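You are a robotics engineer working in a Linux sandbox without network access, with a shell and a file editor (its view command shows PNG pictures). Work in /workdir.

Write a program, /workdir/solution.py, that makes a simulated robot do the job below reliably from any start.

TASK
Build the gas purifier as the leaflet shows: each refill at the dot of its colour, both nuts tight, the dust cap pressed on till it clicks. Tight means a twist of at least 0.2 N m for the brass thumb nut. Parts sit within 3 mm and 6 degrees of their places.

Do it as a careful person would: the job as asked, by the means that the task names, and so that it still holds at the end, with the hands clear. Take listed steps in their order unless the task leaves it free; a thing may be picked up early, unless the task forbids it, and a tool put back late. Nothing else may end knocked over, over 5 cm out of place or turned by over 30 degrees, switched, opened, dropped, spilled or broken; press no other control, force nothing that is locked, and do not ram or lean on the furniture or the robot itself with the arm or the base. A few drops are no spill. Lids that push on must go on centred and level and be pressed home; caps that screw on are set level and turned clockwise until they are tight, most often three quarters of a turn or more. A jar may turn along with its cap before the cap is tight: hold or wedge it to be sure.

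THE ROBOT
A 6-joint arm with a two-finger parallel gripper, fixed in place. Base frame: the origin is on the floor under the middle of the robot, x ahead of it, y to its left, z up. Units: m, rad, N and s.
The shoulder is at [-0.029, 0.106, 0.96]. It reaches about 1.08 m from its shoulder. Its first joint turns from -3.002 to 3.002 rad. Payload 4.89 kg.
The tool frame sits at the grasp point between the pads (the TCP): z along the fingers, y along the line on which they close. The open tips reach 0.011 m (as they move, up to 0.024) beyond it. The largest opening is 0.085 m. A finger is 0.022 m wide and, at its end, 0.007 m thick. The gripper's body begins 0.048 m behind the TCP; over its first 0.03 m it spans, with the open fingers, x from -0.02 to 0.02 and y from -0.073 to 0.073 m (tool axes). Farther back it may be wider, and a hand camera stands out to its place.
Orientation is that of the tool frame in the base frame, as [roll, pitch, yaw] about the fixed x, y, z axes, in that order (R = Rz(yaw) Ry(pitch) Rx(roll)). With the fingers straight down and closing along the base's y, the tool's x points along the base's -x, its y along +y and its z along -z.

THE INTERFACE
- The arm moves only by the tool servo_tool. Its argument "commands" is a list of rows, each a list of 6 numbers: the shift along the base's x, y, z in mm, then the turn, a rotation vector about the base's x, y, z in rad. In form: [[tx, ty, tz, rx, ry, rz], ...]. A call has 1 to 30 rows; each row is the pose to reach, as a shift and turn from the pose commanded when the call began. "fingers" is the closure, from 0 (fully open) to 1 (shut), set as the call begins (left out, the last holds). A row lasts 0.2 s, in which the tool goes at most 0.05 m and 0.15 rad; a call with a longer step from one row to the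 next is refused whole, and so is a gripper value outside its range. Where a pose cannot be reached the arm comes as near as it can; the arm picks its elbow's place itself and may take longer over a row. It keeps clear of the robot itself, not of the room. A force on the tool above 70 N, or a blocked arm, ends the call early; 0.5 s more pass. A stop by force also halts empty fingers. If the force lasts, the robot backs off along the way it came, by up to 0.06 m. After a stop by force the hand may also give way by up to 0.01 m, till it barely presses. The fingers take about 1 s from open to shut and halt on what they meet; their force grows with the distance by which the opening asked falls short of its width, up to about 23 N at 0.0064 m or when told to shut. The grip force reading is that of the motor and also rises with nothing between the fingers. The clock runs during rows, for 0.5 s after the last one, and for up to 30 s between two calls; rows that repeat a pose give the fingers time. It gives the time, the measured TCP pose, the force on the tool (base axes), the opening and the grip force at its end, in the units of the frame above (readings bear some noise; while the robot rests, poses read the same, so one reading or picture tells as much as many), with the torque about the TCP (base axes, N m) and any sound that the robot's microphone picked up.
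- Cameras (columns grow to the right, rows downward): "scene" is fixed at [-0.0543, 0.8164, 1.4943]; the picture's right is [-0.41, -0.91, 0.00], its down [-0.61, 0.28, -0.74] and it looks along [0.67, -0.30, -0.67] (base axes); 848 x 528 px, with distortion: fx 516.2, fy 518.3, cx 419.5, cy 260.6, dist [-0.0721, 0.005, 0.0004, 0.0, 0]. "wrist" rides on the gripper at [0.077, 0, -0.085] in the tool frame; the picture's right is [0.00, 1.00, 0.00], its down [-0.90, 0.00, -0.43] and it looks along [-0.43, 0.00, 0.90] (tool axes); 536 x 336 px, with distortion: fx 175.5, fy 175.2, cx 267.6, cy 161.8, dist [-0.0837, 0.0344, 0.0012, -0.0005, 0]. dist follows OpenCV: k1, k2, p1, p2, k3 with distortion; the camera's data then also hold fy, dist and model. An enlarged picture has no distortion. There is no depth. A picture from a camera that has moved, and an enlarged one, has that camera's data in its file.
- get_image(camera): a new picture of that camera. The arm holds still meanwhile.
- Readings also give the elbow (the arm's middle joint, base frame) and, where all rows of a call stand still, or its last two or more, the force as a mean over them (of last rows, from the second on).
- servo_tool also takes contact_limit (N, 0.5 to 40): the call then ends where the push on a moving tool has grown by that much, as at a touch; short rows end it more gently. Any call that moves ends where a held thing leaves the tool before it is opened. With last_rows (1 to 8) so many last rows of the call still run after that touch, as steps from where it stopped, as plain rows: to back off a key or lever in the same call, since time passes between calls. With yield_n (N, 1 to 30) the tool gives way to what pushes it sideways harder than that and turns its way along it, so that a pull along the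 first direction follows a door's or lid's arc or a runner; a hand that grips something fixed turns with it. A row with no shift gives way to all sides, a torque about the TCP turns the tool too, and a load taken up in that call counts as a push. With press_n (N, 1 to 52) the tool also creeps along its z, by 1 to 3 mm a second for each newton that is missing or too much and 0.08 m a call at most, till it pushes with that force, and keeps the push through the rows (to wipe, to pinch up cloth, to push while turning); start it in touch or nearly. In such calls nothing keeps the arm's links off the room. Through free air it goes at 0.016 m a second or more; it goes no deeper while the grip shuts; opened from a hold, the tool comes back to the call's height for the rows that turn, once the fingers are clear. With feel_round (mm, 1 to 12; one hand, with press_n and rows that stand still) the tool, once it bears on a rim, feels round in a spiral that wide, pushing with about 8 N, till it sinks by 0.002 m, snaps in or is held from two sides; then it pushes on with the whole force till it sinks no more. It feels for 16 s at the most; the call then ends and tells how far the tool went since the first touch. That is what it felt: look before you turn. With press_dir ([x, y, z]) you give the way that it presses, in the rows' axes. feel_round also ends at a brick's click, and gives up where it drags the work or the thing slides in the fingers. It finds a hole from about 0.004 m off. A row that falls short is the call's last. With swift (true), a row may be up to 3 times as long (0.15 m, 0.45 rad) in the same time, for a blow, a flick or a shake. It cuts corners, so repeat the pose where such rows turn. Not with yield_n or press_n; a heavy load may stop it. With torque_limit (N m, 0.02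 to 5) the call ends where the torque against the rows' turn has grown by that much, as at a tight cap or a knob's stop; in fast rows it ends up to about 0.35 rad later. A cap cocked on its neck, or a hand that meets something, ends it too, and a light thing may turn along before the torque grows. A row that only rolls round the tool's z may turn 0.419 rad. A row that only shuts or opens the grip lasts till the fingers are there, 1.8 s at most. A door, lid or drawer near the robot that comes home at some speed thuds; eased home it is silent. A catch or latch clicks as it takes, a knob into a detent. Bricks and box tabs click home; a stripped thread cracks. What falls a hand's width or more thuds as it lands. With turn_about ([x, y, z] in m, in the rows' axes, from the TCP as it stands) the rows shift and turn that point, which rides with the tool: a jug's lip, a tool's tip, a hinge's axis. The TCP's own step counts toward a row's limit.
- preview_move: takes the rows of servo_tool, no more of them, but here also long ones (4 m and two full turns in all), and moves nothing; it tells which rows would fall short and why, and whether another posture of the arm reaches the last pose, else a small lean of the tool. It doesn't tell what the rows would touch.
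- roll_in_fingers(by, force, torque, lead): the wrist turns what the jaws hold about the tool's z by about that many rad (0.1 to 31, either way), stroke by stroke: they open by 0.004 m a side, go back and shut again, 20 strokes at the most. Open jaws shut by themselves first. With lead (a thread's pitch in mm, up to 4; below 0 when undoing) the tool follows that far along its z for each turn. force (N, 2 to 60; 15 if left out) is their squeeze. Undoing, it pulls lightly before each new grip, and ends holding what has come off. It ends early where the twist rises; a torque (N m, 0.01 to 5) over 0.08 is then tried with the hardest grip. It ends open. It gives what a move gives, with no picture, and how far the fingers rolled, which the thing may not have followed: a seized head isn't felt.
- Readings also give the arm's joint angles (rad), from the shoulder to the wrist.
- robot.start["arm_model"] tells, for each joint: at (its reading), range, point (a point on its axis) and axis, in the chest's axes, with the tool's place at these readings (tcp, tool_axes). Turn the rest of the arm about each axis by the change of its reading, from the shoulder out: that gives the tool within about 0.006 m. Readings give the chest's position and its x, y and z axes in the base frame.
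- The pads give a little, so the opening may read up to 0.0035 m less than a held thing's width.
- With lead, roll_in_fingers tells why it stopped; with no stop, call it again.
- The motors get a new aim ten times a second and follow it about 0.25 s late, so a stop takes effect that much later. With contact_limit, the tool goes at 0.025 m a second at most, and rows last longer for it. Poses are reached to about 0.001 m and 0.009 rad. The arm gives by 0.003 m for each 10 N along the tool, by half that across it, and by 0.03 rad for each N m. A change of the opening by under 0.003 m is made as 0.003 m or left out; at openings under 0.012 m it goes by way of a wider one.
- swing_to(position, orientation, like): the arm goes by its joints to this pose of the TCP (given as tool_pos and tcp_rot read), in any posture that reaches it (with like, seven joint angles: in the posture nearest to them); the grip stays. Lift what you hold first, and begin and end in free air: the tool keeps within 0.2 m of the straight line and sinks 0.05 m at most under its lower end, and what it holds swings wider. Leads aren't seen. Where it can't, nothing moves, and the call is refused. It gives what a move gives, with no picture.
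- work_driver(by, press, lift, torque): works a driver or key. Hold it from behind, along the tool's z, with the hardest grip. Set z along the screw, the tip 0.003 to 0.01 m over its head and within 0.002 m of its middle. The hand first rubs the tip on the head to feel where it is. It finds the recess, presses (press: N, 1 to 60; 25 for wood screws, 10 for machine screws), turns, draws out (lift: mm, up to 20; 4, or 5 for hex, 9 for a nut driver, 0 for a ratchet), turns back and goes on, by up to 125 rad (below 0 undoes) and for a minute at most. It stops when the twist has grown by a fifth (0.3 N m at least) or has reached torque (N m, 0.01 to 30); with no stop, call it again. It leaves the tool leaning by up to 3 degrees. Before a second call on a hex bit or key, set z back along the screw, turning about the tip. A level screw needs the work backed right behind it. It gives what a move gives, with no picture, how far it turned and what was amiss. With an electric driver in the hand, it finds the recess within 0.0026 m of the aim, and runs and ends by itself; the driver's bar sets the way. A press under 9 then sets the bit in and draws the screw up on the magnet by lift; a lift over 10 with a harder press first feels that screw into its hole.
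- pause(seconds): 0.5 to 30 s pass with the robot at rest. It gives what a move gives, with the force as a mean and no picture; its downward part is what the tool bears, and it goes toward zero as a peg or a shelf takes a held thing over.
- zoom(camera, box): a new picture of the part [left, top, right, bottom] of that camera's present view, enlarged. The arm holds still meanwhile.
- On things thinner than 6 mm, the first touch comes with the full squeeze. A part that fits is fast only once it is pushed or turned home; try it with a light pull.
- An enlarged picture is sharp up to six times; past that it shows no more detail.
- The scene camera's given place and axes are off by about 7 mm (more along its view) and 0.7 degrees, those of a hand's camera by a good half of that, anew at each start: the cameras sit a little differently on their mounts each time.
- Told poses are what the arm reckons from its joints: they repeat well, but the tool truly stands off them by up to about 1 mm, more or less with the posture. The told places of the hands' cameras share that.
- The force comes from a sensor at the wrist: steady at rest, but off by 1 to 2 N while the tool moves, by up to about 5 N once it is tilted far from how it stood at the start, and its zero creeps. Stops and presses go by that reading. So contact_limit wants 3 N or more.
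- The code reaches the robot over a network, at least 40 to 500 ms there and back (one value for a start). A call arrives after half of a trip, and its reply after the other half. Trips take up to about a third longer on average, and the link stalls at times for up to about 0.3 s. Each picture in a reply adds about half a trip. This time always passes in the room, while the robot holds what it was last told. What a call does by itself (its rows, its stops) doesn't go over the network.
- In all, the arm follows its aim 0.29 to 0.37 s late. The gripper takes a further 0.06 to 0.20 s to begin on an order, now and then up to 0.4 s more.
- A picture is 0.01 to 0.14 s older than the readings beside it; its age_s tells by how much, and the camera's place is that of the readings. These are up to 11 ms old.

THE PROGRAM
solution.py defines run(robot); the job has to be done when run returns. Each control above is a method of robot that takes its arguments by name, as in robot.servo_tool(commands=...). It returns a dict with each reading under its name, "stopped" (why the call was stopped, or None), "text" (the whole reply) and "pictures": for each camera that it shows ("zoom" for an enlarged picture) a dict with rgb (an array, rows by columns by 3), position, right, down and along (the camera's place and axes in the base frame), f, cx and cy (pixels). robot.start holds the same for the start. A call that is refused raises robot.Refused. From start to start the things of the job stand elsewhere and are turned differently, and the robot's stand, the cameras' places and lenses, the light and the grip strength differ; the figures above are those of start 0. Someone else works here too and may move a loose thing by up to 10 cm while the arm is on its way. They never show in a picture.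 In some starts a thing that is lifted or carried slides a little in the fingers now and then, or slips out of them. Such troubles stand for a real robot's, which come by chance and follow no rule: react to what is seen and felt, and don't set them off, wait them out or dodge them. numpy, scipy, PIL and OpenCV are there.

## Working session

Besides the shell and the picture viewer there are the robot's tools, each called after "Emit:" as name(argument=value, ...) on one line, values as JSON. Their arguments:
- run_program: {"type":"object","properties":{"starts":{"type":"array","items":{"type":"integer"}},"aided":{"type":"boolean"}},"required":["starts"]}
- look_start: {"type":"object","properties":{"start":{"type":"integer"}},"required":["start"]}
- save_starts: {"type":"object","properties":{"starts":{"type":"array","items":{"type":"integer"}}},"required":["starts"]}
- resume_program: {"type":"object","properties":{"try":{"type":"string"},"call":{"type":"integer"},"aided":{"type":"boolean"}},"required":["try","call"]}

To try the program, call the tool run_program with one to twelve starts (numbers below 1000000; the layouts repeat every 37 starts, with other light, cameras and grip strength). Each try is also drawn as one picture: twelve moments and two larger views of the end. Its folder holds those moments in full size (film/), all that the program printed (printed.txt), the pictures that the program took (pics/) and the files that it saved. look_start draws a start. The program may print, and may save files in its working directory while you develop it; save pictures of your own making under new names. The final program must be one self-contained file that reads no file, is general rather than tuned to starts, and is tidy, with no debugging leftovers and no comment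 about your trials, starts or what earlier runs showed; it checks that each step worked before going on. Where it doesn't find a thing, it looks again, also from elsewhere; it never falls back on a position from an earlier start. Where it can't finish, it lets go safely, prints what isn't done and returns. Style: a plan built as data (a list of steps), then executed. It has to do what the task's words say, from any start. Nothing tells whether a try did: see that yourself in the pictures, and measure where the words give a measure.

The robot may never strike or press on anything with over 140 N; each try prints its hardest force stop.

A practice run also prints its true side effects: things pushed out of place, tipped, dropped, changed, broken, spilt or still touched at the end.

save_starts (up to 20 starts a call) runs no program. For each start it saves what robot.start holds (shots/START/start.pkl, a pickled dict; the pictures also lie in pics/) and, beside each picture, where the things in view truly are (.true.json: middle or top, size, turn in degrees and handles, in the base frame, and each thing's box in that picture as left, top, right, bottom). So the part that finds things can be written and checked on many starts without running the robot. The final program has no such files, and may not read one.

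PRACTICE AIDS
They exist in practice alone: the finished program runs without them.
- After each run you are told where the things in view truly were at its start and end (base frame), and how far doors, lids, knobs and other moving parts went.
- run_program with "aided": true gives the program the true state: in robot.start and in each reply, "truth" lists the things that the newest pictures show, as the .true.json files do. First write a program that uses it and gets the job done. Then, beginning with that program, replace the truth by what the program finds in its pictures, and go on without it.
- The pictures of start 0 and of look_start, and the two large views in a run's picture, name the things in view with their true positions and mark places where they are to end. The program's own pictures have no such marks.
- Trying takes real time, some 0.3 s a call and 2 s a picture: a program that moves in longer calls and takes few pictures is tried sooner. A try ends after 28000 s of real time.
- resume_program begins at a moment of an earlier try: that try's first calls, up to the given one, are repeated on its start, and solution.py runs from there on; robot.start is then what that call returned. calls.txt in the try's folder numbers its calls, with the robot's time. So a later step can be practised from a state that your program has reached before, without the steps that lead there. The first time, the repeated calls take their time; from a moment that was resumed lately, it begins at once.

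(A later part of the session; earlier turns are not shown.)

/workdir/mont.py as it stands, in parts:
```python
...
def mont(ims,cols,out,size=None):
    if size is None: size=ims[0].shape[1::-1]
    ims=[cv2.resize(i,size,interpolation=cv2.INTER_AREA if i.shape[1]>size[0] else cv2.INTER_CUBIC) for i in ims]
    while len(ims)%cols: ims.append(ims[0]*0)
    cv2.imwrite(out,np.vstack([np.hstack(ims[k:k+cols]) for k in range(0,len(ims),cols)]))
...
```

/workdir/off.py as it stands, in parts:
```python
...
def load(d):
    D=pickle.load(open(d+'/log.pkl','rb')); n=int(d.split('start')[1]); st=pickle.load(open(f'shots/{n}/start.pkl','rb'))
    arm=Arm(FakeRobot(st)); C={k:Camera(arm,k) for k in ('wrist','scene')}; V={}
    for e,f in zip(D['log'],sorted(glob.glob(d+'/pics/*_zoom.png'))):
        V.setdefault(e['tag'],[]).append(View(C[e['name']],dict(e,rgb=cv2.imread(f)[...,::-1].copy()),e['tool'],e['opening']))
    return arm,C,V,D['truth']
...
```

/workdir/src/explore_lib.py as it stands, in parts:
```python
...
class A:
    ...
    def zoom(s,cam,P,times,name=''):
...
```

```bash
cd /workdir && cat src/30_arm.py src/40_views.py src/45_fitting.py
```

```text
# ---------------------------------------------------------------------------------------------
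# The arm and the hand
# ---------------------------------------------------------------------------------------------

FULL_OPENING = 85 * MM
ROW_SHIFT, ROW_TURN, ROW_ROLL = 48 * MM, 0.145, 0.4
LINK_RADIUS = 48 * MM
FINGERS_AND_PALM = 11


def fingertip(opening):
    """How far the fingertips reach beyond the TCP."""
    return np.sqrt((57.15 * MM) ** 2 - (opening / 2 - 5.2 * MM) ** 2) - 32.4 * MM


def link(start, end, half_width):
    """A finger's link between two (y, z) points, in mm."""
    start, end = np.array(start), np.array(end)
    (y, z), half = (start + end) / 2, norm(end - start) / 2 + 4
    return Box((-half_width, half_width), (y - half, y + half), (z - 6, z + 6),
               bearing(end - start) * X)


@lru_cache(None)
def hand_solids(opening_mm):
    """The hand in the tool frame: fingers and palm first, then the body and the camera."""
    half, tip = opening_mm / 2, fingertip(opening_mm * MM) / MM
    knuckle_y, knuckle_z = (np.interp(opening_mm, (0, 38, 85), v)
                            for v in ((57, 62, 63.5), (-65, -75, -89)))
    solids = []
    for s in (-1, 1):
        solids += [Box((-11, 11), (s * half, s * (half + 7)), (tip - 38, tip)),
                   Box((-8, 8), (s * (half + 7), s * (half + 13.5)), (tip - 45, tip - 6)),
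                   link((s * (half + 7.5), tip - 44), (s * (half + 26), tip - 50), 14),
                   link((s * (half + 26), tip - 50), (s * knuckle_y, knuckle_z), 14),
                   link((s * 12.7, -79), (s * (half + 7.5), tip - 44), 19)]
    return solids + [Box((-15, 15), (-42, 42), (-103, -50)),
                     Tube(38, (-190, -103)),
                     Box((-55, -31), (-15, 15), (-123, -85)),
                     Box((34, 74), (-6, 6), (-121, -110), -25 * DEG * Y),
                     Box((68, 94), (-14, 14), (-114, -87), -25 * DEG * Y)]


@lru_cache(None)
def hand_skin(opening_mm):
    return np.concatenate([solid.skin(6 * MM) for solid in hand_solids(opening_mm)])


class Linkage:
    """The arm's inverse kinematics, in the elbow-up posture in which it starts."""

    def __init__(self, start):
        model = start["arm_model"]
        point, across = np.array(model["point"]), np.array(model["axis"][1])

        def gap(a, b):
            return norm(np.cross(b - a, across))

        self.root = point[0] + start["chest position"]
        self.upper, self.fore = gap(point[1], point[3]), gap(point[3], point[4])
        self.offset, self.wrist = (point[5] - point[0]) @ across, abs((point[6] - point[5]) @ model["axis"][5])
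        self.hand = abs((model["tcp"] - point[5]) @ model["axis"][6])
        self.roll_limit = model["range"][6][1] - 0.1

    def solve(self, tool):
        """(first joint, last joint, points along the arm), or None where the pose is out of reach."""
        x, z = tool[:3, 0], tool[:3, 2]
        centre = tool[:3, 3] - self.hand * z - self.root
        if norm(centre[:2]) < 0.27:
            return None
        first = bearing(centre) - np.arcsin(self.offset / norm(centre[:2]))
        out, across = heading(first), heading(first + np.pi / 2)
        if abs(z @ across) > 0.9:
            return None
        pivot = unit(np.cross(z, across))
        wrist = centre - self.wrist * pivot - self.offset * across
        span = norm(wrist)
        last = np.arctan2(-x @ np.cross(z, pivot), -x @ pivot)
        if not 0.25 < span < self.upper + self.fore - 12 * MM or abs(last) > self.roll_limit:
            return None
        lean = np.arctan2(wrist @ out, wrist[2]) - np.arccos(
            (self.upper ** 2 + span ** 2 - self.fore ** 2) / (2 * self.upper * span))
        elbow = self.upper * (np.sin(lean) * out + np.cos(lean) * Z)
        knee = wrist + self.offset * across
        bones = [(elbow, wrist), (wrist - 0.02 * across, knee), (knee - 0.02 * pivot, centre),
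                 (centre - 0.02 * z, centre + 0.03 * z)]
        points = [np.linspace(a, b, int(norm(b - a) / 0.025) + 2) for a, b in bones]
        return first, last, np.concatenate(points) + self.root

    def blend(self, start, end):
        """The straight way between two poses, as a function; the wrist keeps within its range."""
        leans = [swing(-Z, pose[:3, 2]) for pose in (start, end)]
        spins = [bearing(lean.T @ pose[:3, 0]) for lean, pose in zip(leans, (start, end))]
        spin = wrap(spins[1] - spins[0])
        a, b = self.solve(start), self.solve(end)
        if a and b:
            spin += 2 * np.pi * np.round((b[0] - a[0] - b[1] + a[1] - spin) / (2 * np.pi))
        lean_a, lean_b = (turn_vector(lean) for lean in leans)

        def at(s):
            axes = turn(lean_a + s * (lean_b - lean_a)) @ axes_from(heading(spins[0] + s * spin), -Z)
            return frame(start[:3, 3] + s * (end[:3, 3] - start[:3, 3]), axes)

        return at, norm(end[:3, 3] - start[:3, 3]), np.hypot(spin, norm(lean_b - lean_a)) * 1.05

    def rows(self, way, shift=ROW_SHIFT, rotation=ROW_TURN):
        """Poses along a list of waypoints, a row's length apart at most."""
        poses = []
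        for start, end in zip(way, way[1:]):
            at, length, angle = self.blend(start, end)
            count = max(1, int(np.ceil(max(length / shift, angle / rotation))))
            poses += [at(k / count) for k in range(1, count + 1)]
        return poses


class Arm:
    """Moves the robot and keeps its latest readings."""

    def __init__(self, robot):
        self.robot = robot
        self.linkage = Linkage(robot.start)
        self.read(robot.start)
        self.asked = FULL_OPENING

    def read(self, reply):
        self.reply = reply
        self.tool = frame(reply["tool_pos"], Rotation.from_euler("xyz", reply["tcp_rot"]).as_matrix())
        self.opening = reply["opening"]
        self.force, self.torque = np.array(reply["contact_force"]), np.array(reply["torque"])
        return reply["stopped"]

    def run_rows(self, poses, opening=None, **options):
        """Goes through the poses; returns why it stopped early, or None."""
        if opening is not None:
            self.asked = float(np.clip(opening, 0, FULL_OPENING))
            options["fingers"] = 1 - self.asked / FULL_OPENING
        origin = self.tool
        for first in range(0, len(poses), 30):
            batch = poses[first:first + 30]
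            commands = [[*((pose - origin)[:3, 3] / MM).tolist(),
                         *turn_vector(pose[:3, :3] @ origin[:3, :3].T).tolist()] for pose in batch]
            stopped = self.read(self.robot.servo_tool(commands=commands, **options))
            if stopped:
                return stopped
            origin = batch[-1]
        return None

    def move(self, *way, shift=ROW_SHIFT, rest=1, **options):
        poses = self.linkage.rows([self.tool, *way], shift)
        return self.run_rows(poses + poses[-1:] * rest, **options)

    def roll(self, angle, step=ROW_ROLL, **options):
        """Turns the hand about its own axis."""
        count = int(np.ceil(abs(angle) / step))
        poses = [self.tool @ frame(axes=turn(angle * k / count * Z)) for k in range(1, count + 1)]
        return self.run_rows(poses + poses[-1:], **options)

    def set_fingers(self, opening):
        return self.run_rows([self.tool], opening)


# ---------------------------------------------------------------------------------------------
# Pictures
# ---------------------------------------------------------------------------------------------

def camera_pose(picture):
    return frame(picture["position"], np.stack([picture[k] for k in ("right", "down", "along")], 1))


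def ramp(value, low, high):
    return np.clip((value - low) / (high - low), 0, 1)


def pick_pixels(image, pixels):
    flat = np.ascontiguousarray(pixels.reshape(-1, 2), np.float32)
    rows = -(-len(flat) // 256)
    grid = np.resize(flat, (rows, 256, 2))
    values = cv2.remap(image, grid, None, cv2.INTER_LINEAR, borderMode=cv2.BORDER_REPLICATE)
    return values.reshape(rows * 256, -1)[:len(flat)].reshape(*pixels.shape[:-1], *image.shape[2:])


class View:
    """A picture without distortion, with the robot's pose at that time."""

    def __init__(self, camera, picture, tool, opening):
        self.camera, self.rgb, self.tool = camera, picture["rgb"], tool
        self.told, self.f = camera_pose(picture), picture["f"]
        self.centre = np.array([picture["cx"], picture["cy"]])
        self.size = np.array(self.rgb.shape[1::-1])
        self.hand = hand_solids(round(opening / MM))
        self.tints = {}

    @property
    def pose(self):
        return self.told @ self.camera.pose

    @property
    def eye(self):
        return self.pose[:3, 3]

    def project(self, points):
        local = apply(inverse(self.pose), points)
        return self.centre + self.f * local[..., :2] / np.maximum(local[..., 2:], 1e-3)

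    def inside(self, pixels, border=1):
        return ((pixels >= border) & (pixels < self.size - 1 - border)).all(-1)

    def scale(self, point):
        """Pixels for each metre at that point."""
        return self.f / max(apply(inverse(self.pose), point)[2], 0.05)

    @cached_property
    def logs(self):
        return np.log(cv2.GaussianBlur(self.rgb.astype(np.float32), (0, 0), 0.8) + 12)

    @cached_property
    def colours(self):
        """Lightness, redness and blueness, as logarithms and against the bench top."""
        red, green, blue = cv2.split(self.logs - self.camera.white.astype(np.float32))
        return green - np.percentile(green[::4, ::4], 85), red - green, blue - green

    def tint(self, rule):
        if rule not in self.tints:
            self.tints[rule] = rule(*self.colours).astype(np.float16)
        return self.tints[rule].astype(np.float32)

    @cached_property
    def clear(self):
        """1 where the robot does not hide the bench."""
        mask = np.ones(self.rgb.shape[:2], np.uint8)
        for solid in self.hand if self.camera.name == "scene" else self.hand[:FINGERS_AND_PALM]:
            corners = apply(self.tool, solid.corners)
            corners = corners[apply(inverse(self.pose), corners)[:, 2] > 5 * MM]
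            if len(corners) > 2:
                hull = cv2.convexHull(np.clip(self.project(corners), -9999, 9999).astype(np.int32))
                cv2.fillConvexPoly(mask, hull, 0)
        posture = self.camera.arm.linkage.solve(self.tool)
        for point in posture[2] if posture and self.camera.name == "scene" else ():
            cv2.circle(mask, tuple(np.clip(self.project(point), -9999, 9999).astype(int).tolist()),
                       int(LINK_RADIUS * self.scale(point)), 0, -1)
        return cv2.erode(mask, np.ones((9, 9), np.uint8))

    def shows(self, pixels):
        column, row = np.moveaxis(np.clip(pixels, 0, self.size - 1).astype(int), -1, 0)
        return self.inside(pixels) & (self.clear[row, column] > 0)


class Camera:
    """One of the two cameras. Its pose is how it truly sits against the place that it is told at."""

    def __init__(self, arm, name):
        self.arm, self.name, self.lens = arm, name, arm.robot.start["pictures"][name]
        self.mount = camera_pose(self.lens)
        if name == "wrist":
            self.mount = inverse(arm.tool) @ self.mount
        self.pose = np.eye(4)
        self.white = np.log(np.median(self.lens["rgb"].reshape(-1, 3), 0) + 12.0)

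    def shoot(self, points=None):
        """An enlarged picture that takes in the points, or the whole field."""
        size = np.array(self.lens["rgb"].shape[1::-1])
        low, high = np.zeros(2), size
        if points is not None:
            told = self.arm.tool @ self.mount if self.name == "wrist" else self.mount
            local = apply(inverse(told @ self.pose), points)
            flat = local[:, :2] / np.maximum(local[:, 2:], 0.3 * norm(local)[:, None])
            square = np.minimum((flat ** 2).sum(1, keepdims=True), 2)
            flat *= 1 + self.lens["dist"][0] * square + self.lens["dist"][1] * square ** 2
            pixels = np.clip(flat * self.lens["f"] + [self.lens["cx"], self.lens["cy"]], 0, size)
            low, high = pixels.min(0), pixels.max(0)
        half = size * np.clip(((high - low) / size).max(), 1 / 6, 0.98) / 2
        middle = np.clip((low + high) / 2, half, size - half)
        box = np.rint(np.r_[middle - half, middle + half]).astype(int).tolist()
        return View(self, self.arm.robot.zoom(camera=self.name, box=box)["pictures"]["zoom"],
                    self.arm.tool, self.arm.opening)


# ---------------------------------------------------------------------------------------------
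# Fitting a thing's edges to pictures
# ---------------------------------------------------------------------------------------------

@dataclass
class Edges:
    """Points on a thing's edges, and where a picture shows them."""
    view: View
    thing: Thing
    points: np.ndarray
    normals: np.ndarray
    pixels: np.ndarray
    weights: np.ndarray

    def misses(self):
        shown = self.view.project(apply(self.thing.pose, self.points))
        return ((shown - self.pixels) * self.normals).sum(1)


def open_edges(view, thing, others):
    """The points and tangents of the thing's edges that nothing hides in this view."""
    eye = apply(inverse(thing.pose), view.eye)
    points, tangents = (np.concatenate(part) for part in zip(*thing.kind.edges(eye)))
    keep = view.inside(view.project(apply(thing.pose, points)), 4)
    blockers = [(thing.pose, thing.kind.solids, -0.15 * MM),
                (view.tool, view.hand[:FINGERS_AND_PALM], 1.5 * MM)]
    blockers += [(other.pose, other.kind.solids, 0.3 * MM) for other in others
                 if other is not thing and not other.kind.clear and other.near_line(thing, view.eye)]
    for pose, solids, margin in blockers:
        local, local_eye = apply(inverse(pose) @ thing.pose, points), apply(inverse(pose), view.eye)
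        for solid in solids:
            keep &= ~solid.blocks(local, local_eye, margin)
    return points[keep], tangents[keep]


def find_edges(view, thing, reach, others=()):
    """Looks across each edge of the thing, as far as the reach, for the step in the picture."""
    points, tangents = open_edges(view, thing, others)
    if len(points) < 4:
        return None
    pixels = view.project(apply(thing.pose, points))
    along = unit(view.project(apply(thing.pose, points + 0.1 * MM * tangents)) - pixels)
    normals = along[:, ::-1] * [1, -1]
    span = int(np.clip(reach * view.scale(thing.middle), 2, 40))
    steps = np.arange(-span - 2, span + 3.0)
    grid = (pixels[:, None, None] + steps[:, None, None] * normals[:, None, None]
            + np.arange(-3, 3.1, 1.5)[:, None] * along[:, None, None])
    profile = pick_pixels(view.logs, grid).mean(2) @ thing.kind.channels
    slope = norm(profile[:, 2:] - profile[:, :-2])
    inner, offsets = slope[:, 1:-1], steps[2:-2]
    peaks = (inner >= slope[:, :-2]) & (inner >= slope[:, 2:])
    best = np.argmax(peaks * np.minimum(inner, 0.25) * np.exp(-(offsets / span) ** 2), 1)
    row = np.arange(len(best))
    before, top, after = (slope[row, best + k] for k in range(3))
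    offset = offsets[best] + np.clip((after - before) / (2 * (2 * top - before - after) + 1e-9), -1, 1)
    return Edges(view, thing, points, normals, pixels + offset[:, None] * normals,
                 peaks[row, best] * ramp(top, 0.02, 0.12))


@dataclass
class Freedom:
    """How a pose may change in a fit: the spread of its shifts and turns, along and about the axes."""
    owner: object
    spread: tuple
    about: np.ndarray
    axes: np.ndarray = field(default_factory=lambda: np.eye(3))

    def __post_init__(self):
        self.first, self.free = self.owner.pose, np.flatnonzero(self.spread)

    def set(self, values):
        change = np.zeros(6)
        change[self.free] = values * np.take(self.spread, self.free)
        self.owner.pose = shifted(turned(self.first, turn(self.axes @ change[3:]), self.about),
                                  self.axes @ change[:3])


def solve(misses, freedoms, values, weigh, rounds=3):
    """Weighted least squares over the freedoms; their spreads hold what the data leave open."""
    cuts = np.cumsum([len(freedom.free) for freedom in freedoms])[:-1]

    def at(trial):
        for freedom, part in zip(freedoms, np.split(trial, cuts)):
            freedom.set(part)
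        return misses()

    for _ in range(rounds):
        miss = at(values)
        slopes = np.stack([(at(values + step) - miss) / 1e-3 for step in 1e-3 * np.eye(len(values))], 1)
        weighted = slopes.T * weigh(miss)
        values = values - np.linalg.solve(weighted @ slopes + np.eye(len(values)), weighted @ miss + values)
    at(values)
    return values


def fit(views, things, freedoms, reach, others=()):
    """Lays the things' edges on the pictures; returns the share of them that the pictures bear out."""
    values = np.zeros(sum(len(freedom.free) for freedom in freedoms))
    share = 0.0
    for span in (reach, reach, max(reach / 2, 0.8 * MM), max(reach / 4, 0.7 * MM), 0.6 * MM):
        found = [find_edges(view, thing, span, others) for view in views for thing in things]
        found = [edges for edges in found if edges]
        if not found:
            return 0.0
        weights = np.concatenate([edges.weights for edges in found])
        scales = np.concatenate([np.full(len(e.weights), e.view.scale(e.thing.middle)) for e in found])
        loose = np.maximum(0.4 * span * scales, 0.7)

        def misses():
            return np.concatenate([edges.misses() for edges in found])

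        values = solve(misses, freedoms, values,
                       lambda miss: 0.3 * weights / (1 + (miss / loose) ** 2) ** 2 / loose ** 2)
        share = float(np.mean(weights * (np.abs(misses()) < np.maximum(0.35 * MM * scales, 1.0))))
    return share
```

```bash
cd /workdir && cat dev_collect.py off.py t1.py mont.py
```

```text
import glob,pickle,sys,time,json
for f in sorted(glob.glob('/workdir/src/[1-8]*.py')): exec(compile(open(f).read(),f,'exec'))
from mont import mont
class FakeRobot:
    def __init__(s,start): s.start=start
def load(d):
    D=pickle.load(open(d+'/log.pkl','rb')); n=int(d.split('start')[1]); st=pickle.load(open(f'shots/{n}/start.pkl','rb'))
    arm=Arm(FakeRobot(st)); C={k:Camera(arm,k) for k in ('wrist','scene')}; V={}
    for e,f in zip(D['log'],sorted(glob.glob(d+'/pics/*_zoom.png'))):
        V.setdefault(e['tag'],[]).append(View(C[e['name']],dict(e,rgb=cv2.imread(f)[...,::-1].copy()),e['tool'],e['opening']))
    return arm,C,V,D['truth']
SETS=sorted(glob.glob('runs/00[78]_*'),key=lambda d:int(d.split('start')[1]))
def draw(view,things,k=1,others=(),crop=None):
    im=cv2.resize(view.rgb[...,::-1],None,fx=k,fy=k,interpolation=cv2.INTER_CUBIC).copy()
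    for t in things:
        p,_=open_edges(view,t,others)
        for u in view.project(apply(t.pose,p)): cv2.circle(im,tuple(np.rint((u+.5)*k-.5).astype(int).tolist()),0 if k<2 else 1,(255,0,255),-1)
    return im
exec(open('off.py').read())
out={}
for d in SETS:
    arm,C,V,T=load(d); b=T[0]
    B0=frame(np.r_[b['centre'][:2],.75],turn(b['yaw']*DEG*Z))@frame([.008,-.031,0]); base=Thing(BASE,B0)
    DK=Kind('dots',BASE.solids,drawn=[],marks=BASE.marks)
    def seen(v):
        l,a,bb=v.colours; px=[]
        for k,m in enumerate([bb-a>.4,(a<-.25)&(bb<-.2),l<-.7]):
            n,lab,st,c=cv2.connectedComponentsWithStats(m.astype(np.uint8)); p=v.project(apply(B0,DOTS[k])); s=v.scale(B0[:3,3])
            j=[j for j in range(1,n) if .3<st[j,4]/(np.pi*(s*.00675)**2)<1.5 and norm(c[j]-p)<s*.03]
            px.append(c[j[0]] if j else p*np.nan)
        return np.array(px)
    obs=[(v,seen(v)) for v in V['cal']]
    fr=lambda:[Freedom(C['wrist'],(.005,)*3+(.01,)*3,np.zeros(3)),Freedom(base,(.02,.02,.02,0,0,.1),base.middle)]
    solve(lambda:np.nan_to_num(np.concatenate([(v.project(apply(base.pose,DOTS))-o).ravel() for v,o in obs])),fr(),np.zeros(10),lambda m:1/(1+(m/5)**2),6)
    z0=base.pose[2,3]; base.kind=DK
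    t=time.time(); sh=fit(V['cal'],[base],fr(),1*MM)
    rm=[np.sqrt(np.mean(find_edges(v,base,1*MM).misses()**2))/v.scale(base.middle)*1000 for v in V['cal']]
    print(d[-7:],'z',round(z0,4),np.round(base.pose[2,3],4),'xy',np.round((base.pose-B0)[:2,3]*1000,1),'cam',np.round(C['wrist'].pose[:3,3]*1000,1),np.round(turn_vector(C['wrist'].pose[:3,:3])*1000,1),round(sh,2),np.round(rm,2),round(time.time()-t,2))
    base.kind=BASE
    S=[v for v in V['scene'] if v.inside(v.project(apply(base.pose,DOTS)),10).all()]; obs=[(v,seen(v)) for v in S]
    f=[Freedom(C['scene'],(.007,)*3+(.012,)*3,np.zeros(3))]
    solve(lambda:np.nan_to_num(np.concatenate([(v.project(apply(base.pose,DOTS))-o).ravel() for v,o in obs])),f,np.zeros(6),lambda m:1/(1+(m/5)**2),6)
    sh=fit(V['scene'],[base],[Freedom(C['scene'],(.007,)*3+(.012,)*3,np.zeros(3))],3*MM)
    out[d]=(C['wrist'].pose,C['scene'].pose,base.pose)
pickle.dump(out,open('v/cal.pkl','wb'))
import cv2, numpy as np, glob, sys
def mont(ims,cols,out,size=None):
    if size is None: size=ims[0].shape[1::-1]
    ims=[cv2.resize(i,size,interpolation=cv2.INTER_AREA if i.shape[1]>size[0] else cv2.INTER_CUBIC) for i in ims]
    while len(ims)%cols: ims.append(ims[0]*0)
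    cv2.imwrite(out,np.vstack([np.hstack(ims[k:k+cols]) for k in range(0,len(ims),cols)]))
if __name__=='__main__':
    # mont.py run cols width idx...
    d=glob.glob(f'runs/{sys.argv[1]}*')[0]; cols=int(sys.argv[2]); w=int(sys.argv[3]); ims=[]
    for a in sys.argv[4:]:
        lo,hi=(map(int,a.split('-')) if '-' in a else (int(a),int(a)))
        for k in range(lo,hi+1):
            for f in sorted(glob.glob(f'{d}/pics/{k:03d}_*.png')):
                im=cv2.imread(f); im=cv2.resize(im,(w,int(w*.625))); cv2.putText(im,str(k),(3,18),0,.6,(0,0,255),2); ims.append(im)
    mont(ims,cols,'v/a.png')cat: dev_collect.py: No such file or directory
```

View /workdir/start0/pics/000_scene.png

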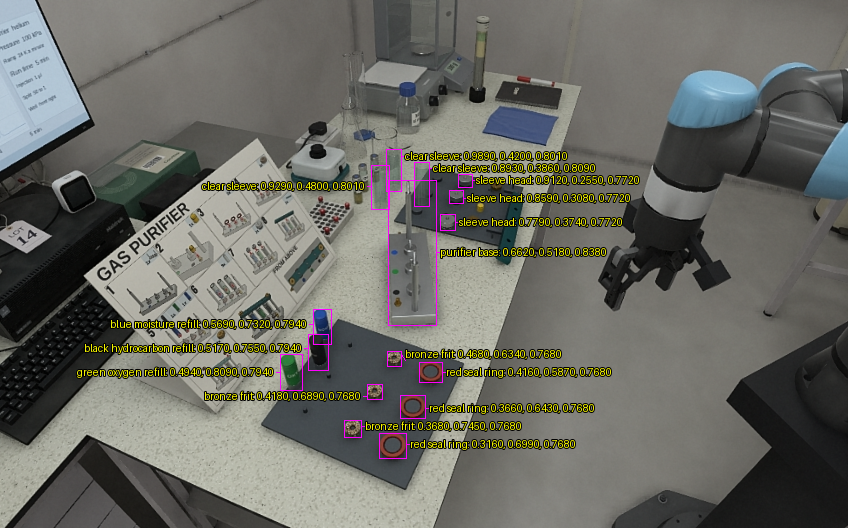

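```bash
cd /workdir && cat src/dev_collect.py; python3 mont.py 007_start14 4 480 0-16 ; ls runs; ls runs/007_start14 runs/007_start14/pics
```

```text
import pickle
class View:
    log=[]
    def __init__(s,cam,pic,tool,opening):
        d={k:v for k,v in pic.items() if k!='rgb'}; d.update(name=cam.name,tool=tool,opening=opening,tag=View.tag); View.log.append(d)
def run(robot):
    arm=Arm(robot); W=Camera(arm,'wrist'); S=Camera(arm,'scene')
    T={}
    for t in robot.start['truth']: T.setdefault(t['name'],[]).append(t)
    b=T['purifier base'][0]; B=frame(np.r_[b['centre'][:2],.75],turn(b['yaw']*DEG*Z))@frame([.008,-.031,0])
    R=[np.array(t['centre']) for t in T['red seal ring']]; M=frame(np.r_[R[1][:2],.75],axes_from(R[2]-R[0],Z))
    View.tag='first'; S.shoot()
    dots=apply(B,[[x,y,.025] for x in (-.09,.09) for y in (-.03,.03)]); G=apply(B,[0,0,.025])
    def aim(target,az,lean,dist,off):
        # camera at dist from target, on side az, 'lean' from the vertical; target 'off' above the optical axis
        ray=-(np.sin(lean)*heading(az)+np.cos(lean)*Z); tilt=lean+off-25.5*DEG
        z=-(np.sin(tilt)*heading(az)+np.cos(tilt)*Z); A=axes_from(heading(az),z)
        return frame(target-dist*ray-A@W.mount[:3,3],A)
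    home=bearing(G-arm.linkage.root)+np.pi
    View.tag='cal'
    arm.move(frame(G+[0,0,.21],axes_from(heading(home+110*DEG),-Z))); W.shoot(dots)
    for k in range(2):
        arm.roll(110*DEG); W.shoot(dots)
    for az,lean in ((home-60*DEG,40),(home+40*DEG,-2)):
        s=arm.move(aim(G,az,lean*DEG,.36,0)); W.shoot(dots)
        if s: print(s)
    for i,u in enumerate((-.02,.22,.46,.68)):
        View.tag='survey'
        P=apply(M,[u,.17,0]); az=bearing(P-arm.linkage.root)+np.pi
        pose=aim(P,az,29*DEG,.44,9*DEG)
        if not arm.linkage.solve(pose): print('unreach',u)
        s=arm.move(pose)
        if s: print(s)
        cam=arm.tool@W.mount
        for x0,x1 in ((-1.05,.35),(-.35,1.05)): W.shoot(apply(cam,[[x0,-.68,1],[x1,.33,1]]))
        View.tag='scene'
        for (u0,u1) in {0:[(.45,.85)],3:[(-.22,.2),(.12,.52)]}.get(i,[]):
            S.shoot(apply(M,[[a,b,c] for a in (u0,u1) for b,c in ((-.1,0),(.4,.09))]))
    pickle.dump(dict(log=View.log,truth=robot.start['truth'],start={k:v for k,v in robot.start.items() if k!='pictures'}),open('log.pkl','wb'))
003_start9
004_start9
005_start9
006_start9
007_start14
007_start31
008_start11
008_start12
008_start13
008_start15
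008_start21
008_start23
008_start24
008_start27
008_start29
008_start32
008_start6
008_start8
runs/007_start14:
calls.txt
film
film.png
log.pkl
pics
printed.txt
solution.py

runs/007_start14/pics:
000_scene.json
000_scene.png
000_wrist.json
000_wrist.png
001_zoom.json
001_zoom.png
004_zoom.json
004_zoom.png
006_zoom.json
006_zoom.png
008_zoom.json
008_zoom.png
011_zoom.json
011_zoom.png
013_zoom.json
013_zoom.png
016_zoom.json
016_zoom.png
017_zoom.json
017_zoom.png
018_zoom.json
018_zoom.png
020_zoom.json
020_zoom.png
021_zoom.json
021_zoom.png
023_zoom.json
023_zoom.png
024_zoom.json
024_zoom.png
027_zoom.json
027_zoom.png
028_zoom.json
028_zoom.png
029_zoom.json
029_zoom.png
030_zoom.json
030_zoom.png
```

View /workdir/v/a.png

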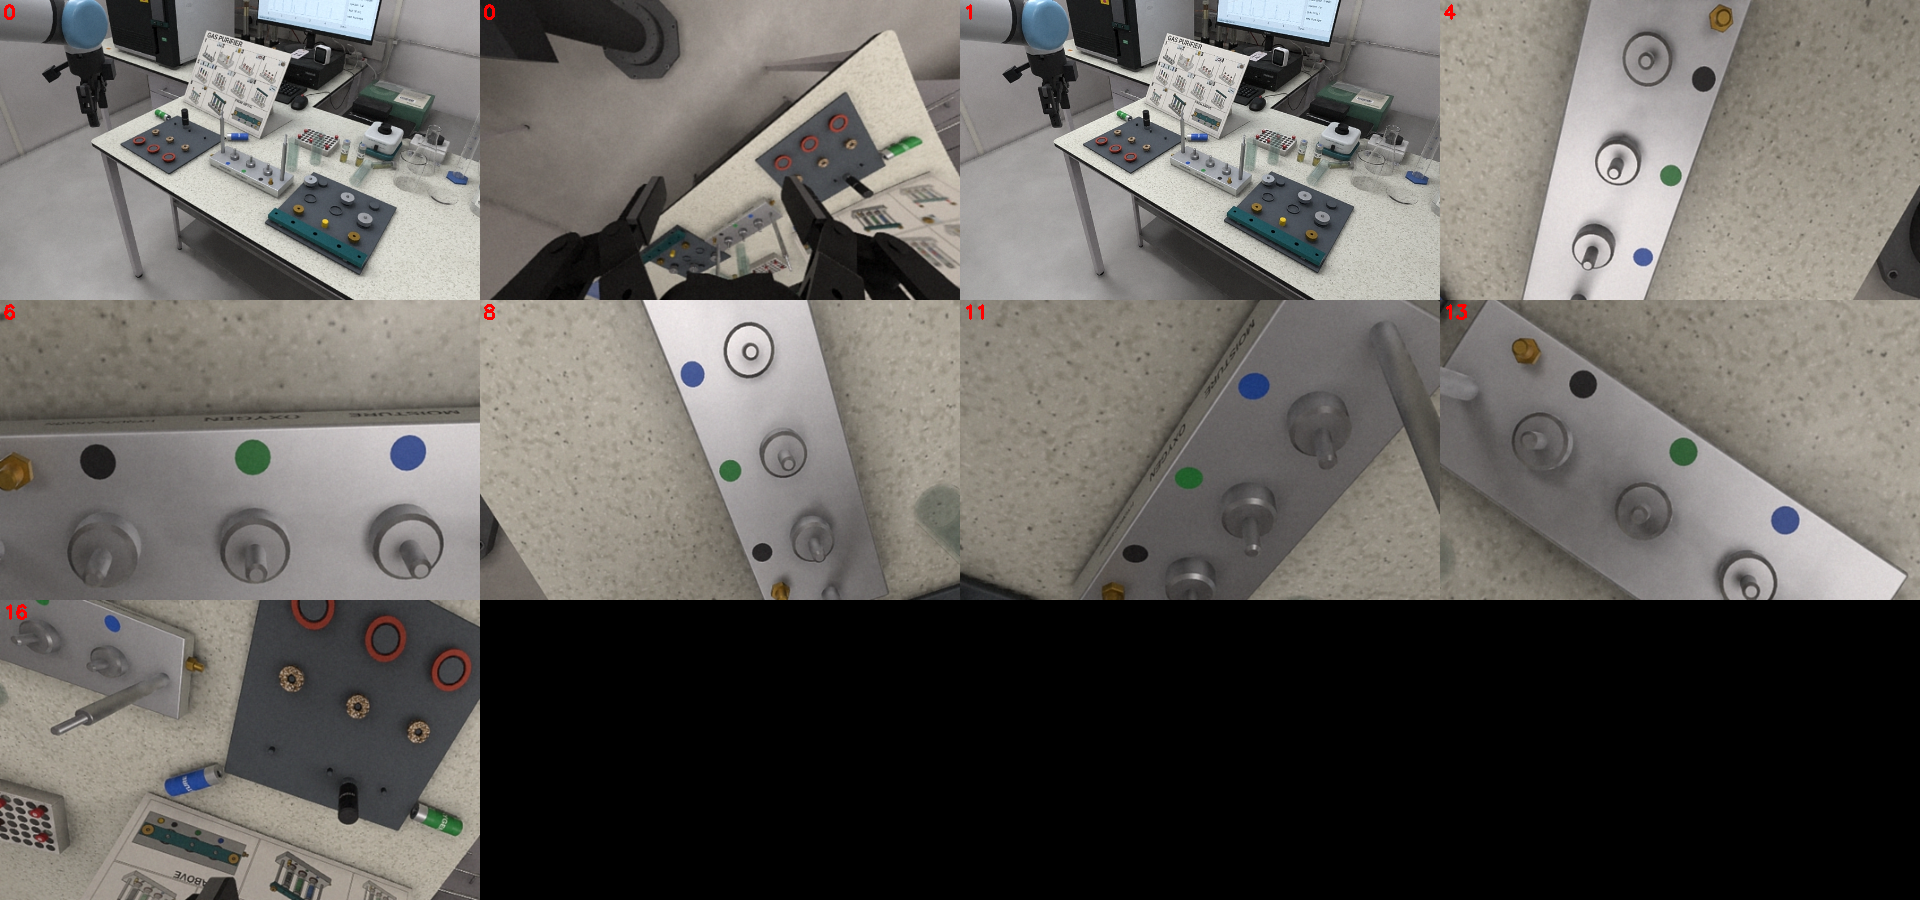

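```bash
cd /workdir && for r in 003 004 005 006; do ls runs/${r}_start9/pics/*.png | wc -l; done; python3 - <<'E'
import cv2,glob,numpy as np
from mont import mont
fs=[f for r in ('003','004','005','006') for f in sorted(glob.glob(f'runs/{r}_start9/pics/*zoom.png'))]
ims=[]
for f in fs[:63]:
    im=cv2.resize(cv2.imread(f),(268,168),interpolation=cv2.INTER_AREA); cv2.putText(im,f[7]+':'+f.split('/')[-1][:3],(2,14),0,.5,(0,0,255),1); ims.append(im)
mont(ims,7,'v/a.png'); print(len(fs))
E
python3 -c "
import pickle
D=pickle.load(open('/workdir/runs/007_start14/log.pkl','rb'))
for t in D['truth'][:16:3]: print(t)
"
```

```text
3
10
15
27
47
{'name': 'purifier base', 'centre': [0.622, 0.541, 0.838], 'size': [0.265, 0.086, 0.175], 'yaw': -45.0, 'tilt': 0, 'foot_top_z': [0.75, 0.925]}
{'name': 'blue moisture refill', 'centre': [0.614, 0.726, 0.762], 'size': [0.024, 0.024, 0.072], 'yaw': -98.0, 'tilt': 90, 'foot_top_z': [0.745, 0.778]}
{'name': 'red seal ring', 'centre': [0.333, 0.675, 0.768], 'size': [0.04, 0.04, 0.005], 'yaw': -46.0, 'tilt': 0, 'foot_top_z': [0.766, 0.771]}
{'name': 'clear sleeve', 'centre': [0.756, 0.543, 0.801], 'size': [0.036, 0.036, 0.103], 'yaw': 112.0, 'tilt': 0, 'foot_top_z': [0.75, 0.853]}
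{'name': 'bronze frit', 'centre': [0.436, 0.669, 0.768], 'size': [0.025, 0.024, 0.009], 'yaw': -46.0, 'tilt': 0, 'foot_top_z': [0.764, 0.773]}
{'name': 'sleeve head', 'centre': [0.877, 0.29, 0.772], 'size': [0.036, 0.036, 0.028], 'yaw': -45.0, 'tilt': 0, 'foot_top_z': [0.758, 0.786]}
```

View /workdir/v/a.png

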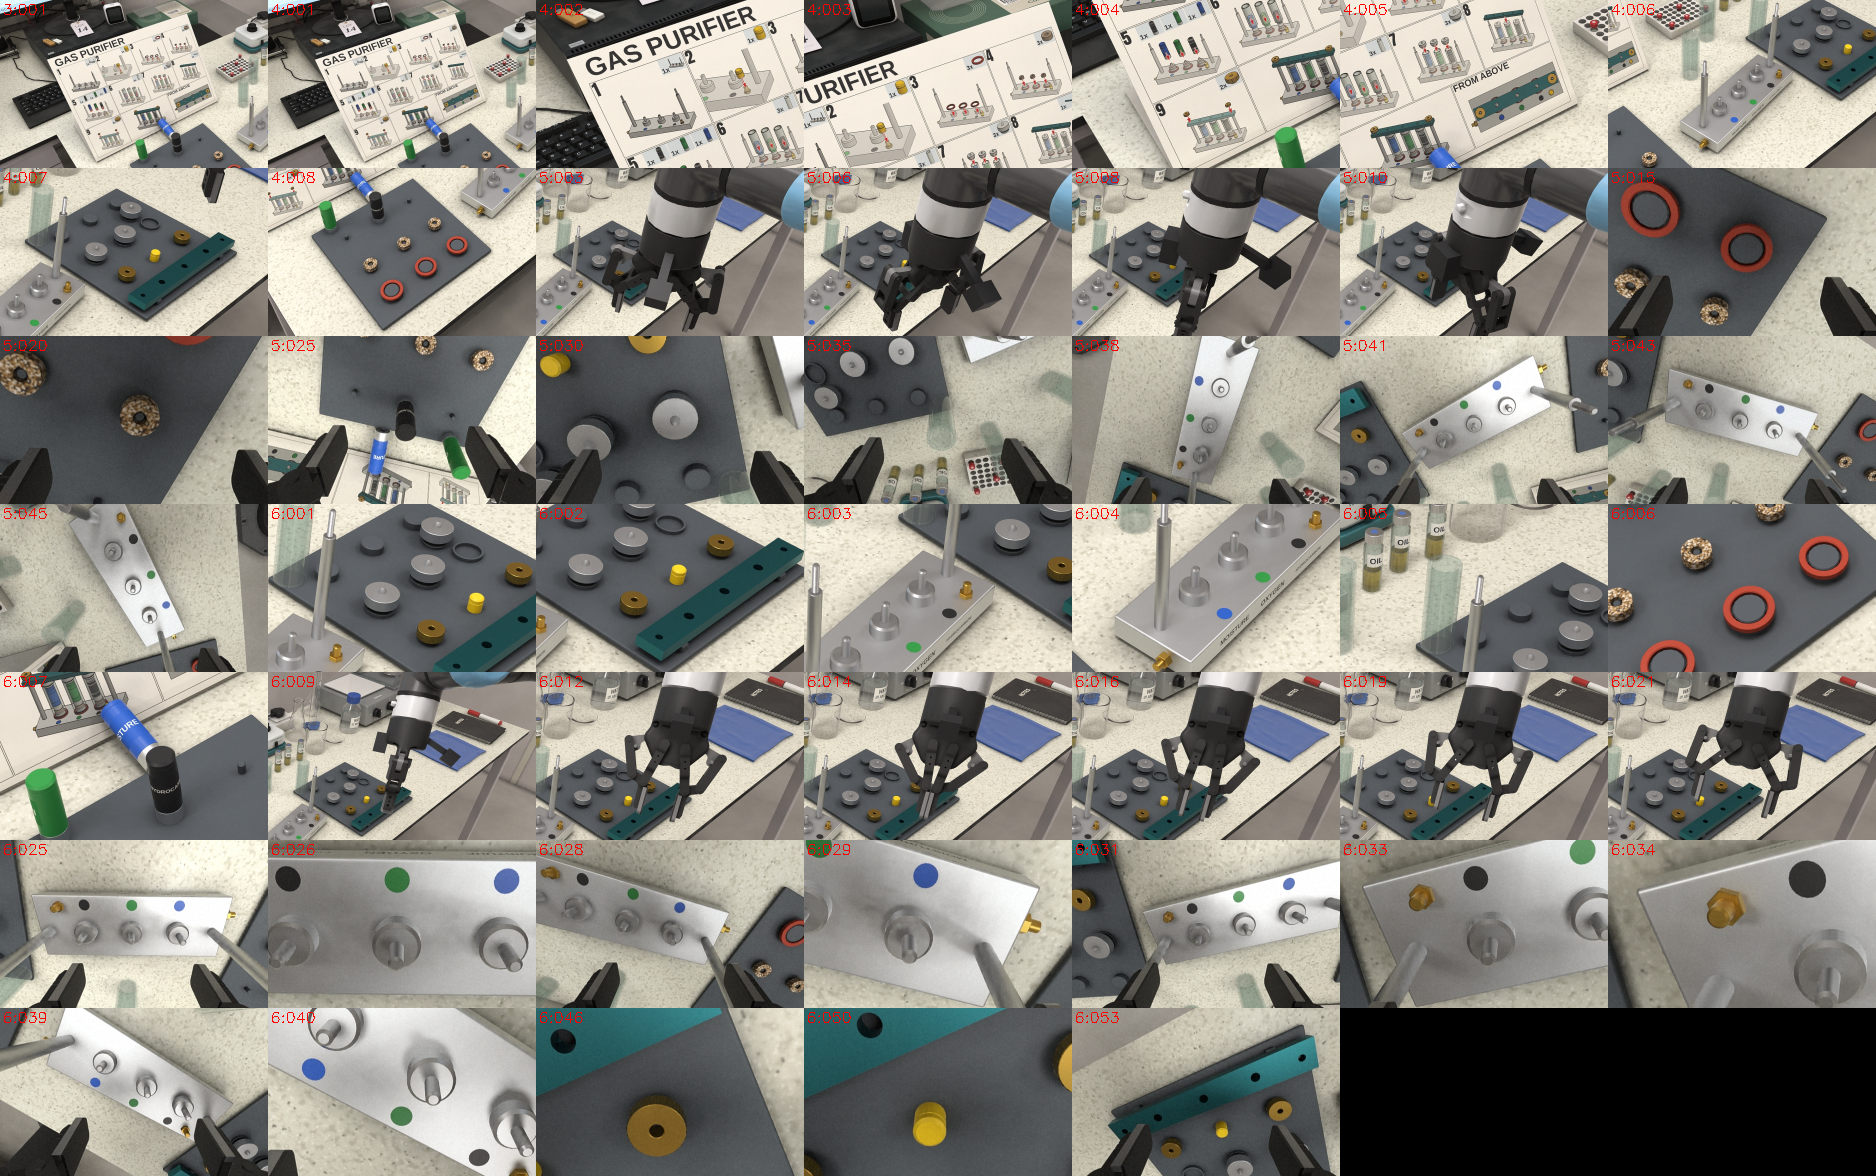

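```bash
cd /workdir && python3 - <<'E'
import cv2
from mont import mont
fs=['runs/005_start9/pics/030_zoom.png','runs/006_start9/pics/046_zoom.png','runs/006_start9/pics/050_zoom.png','runs/006_start9/pics/002_zoom.png','runs/006_start9/pics/007_zoom.png','runs/006_start9/pics/003_zoom.png']
mont([cv2.imread(f) for f in fs],3,'v/a.png',(660,412))
E
```

```text
(no output)
```

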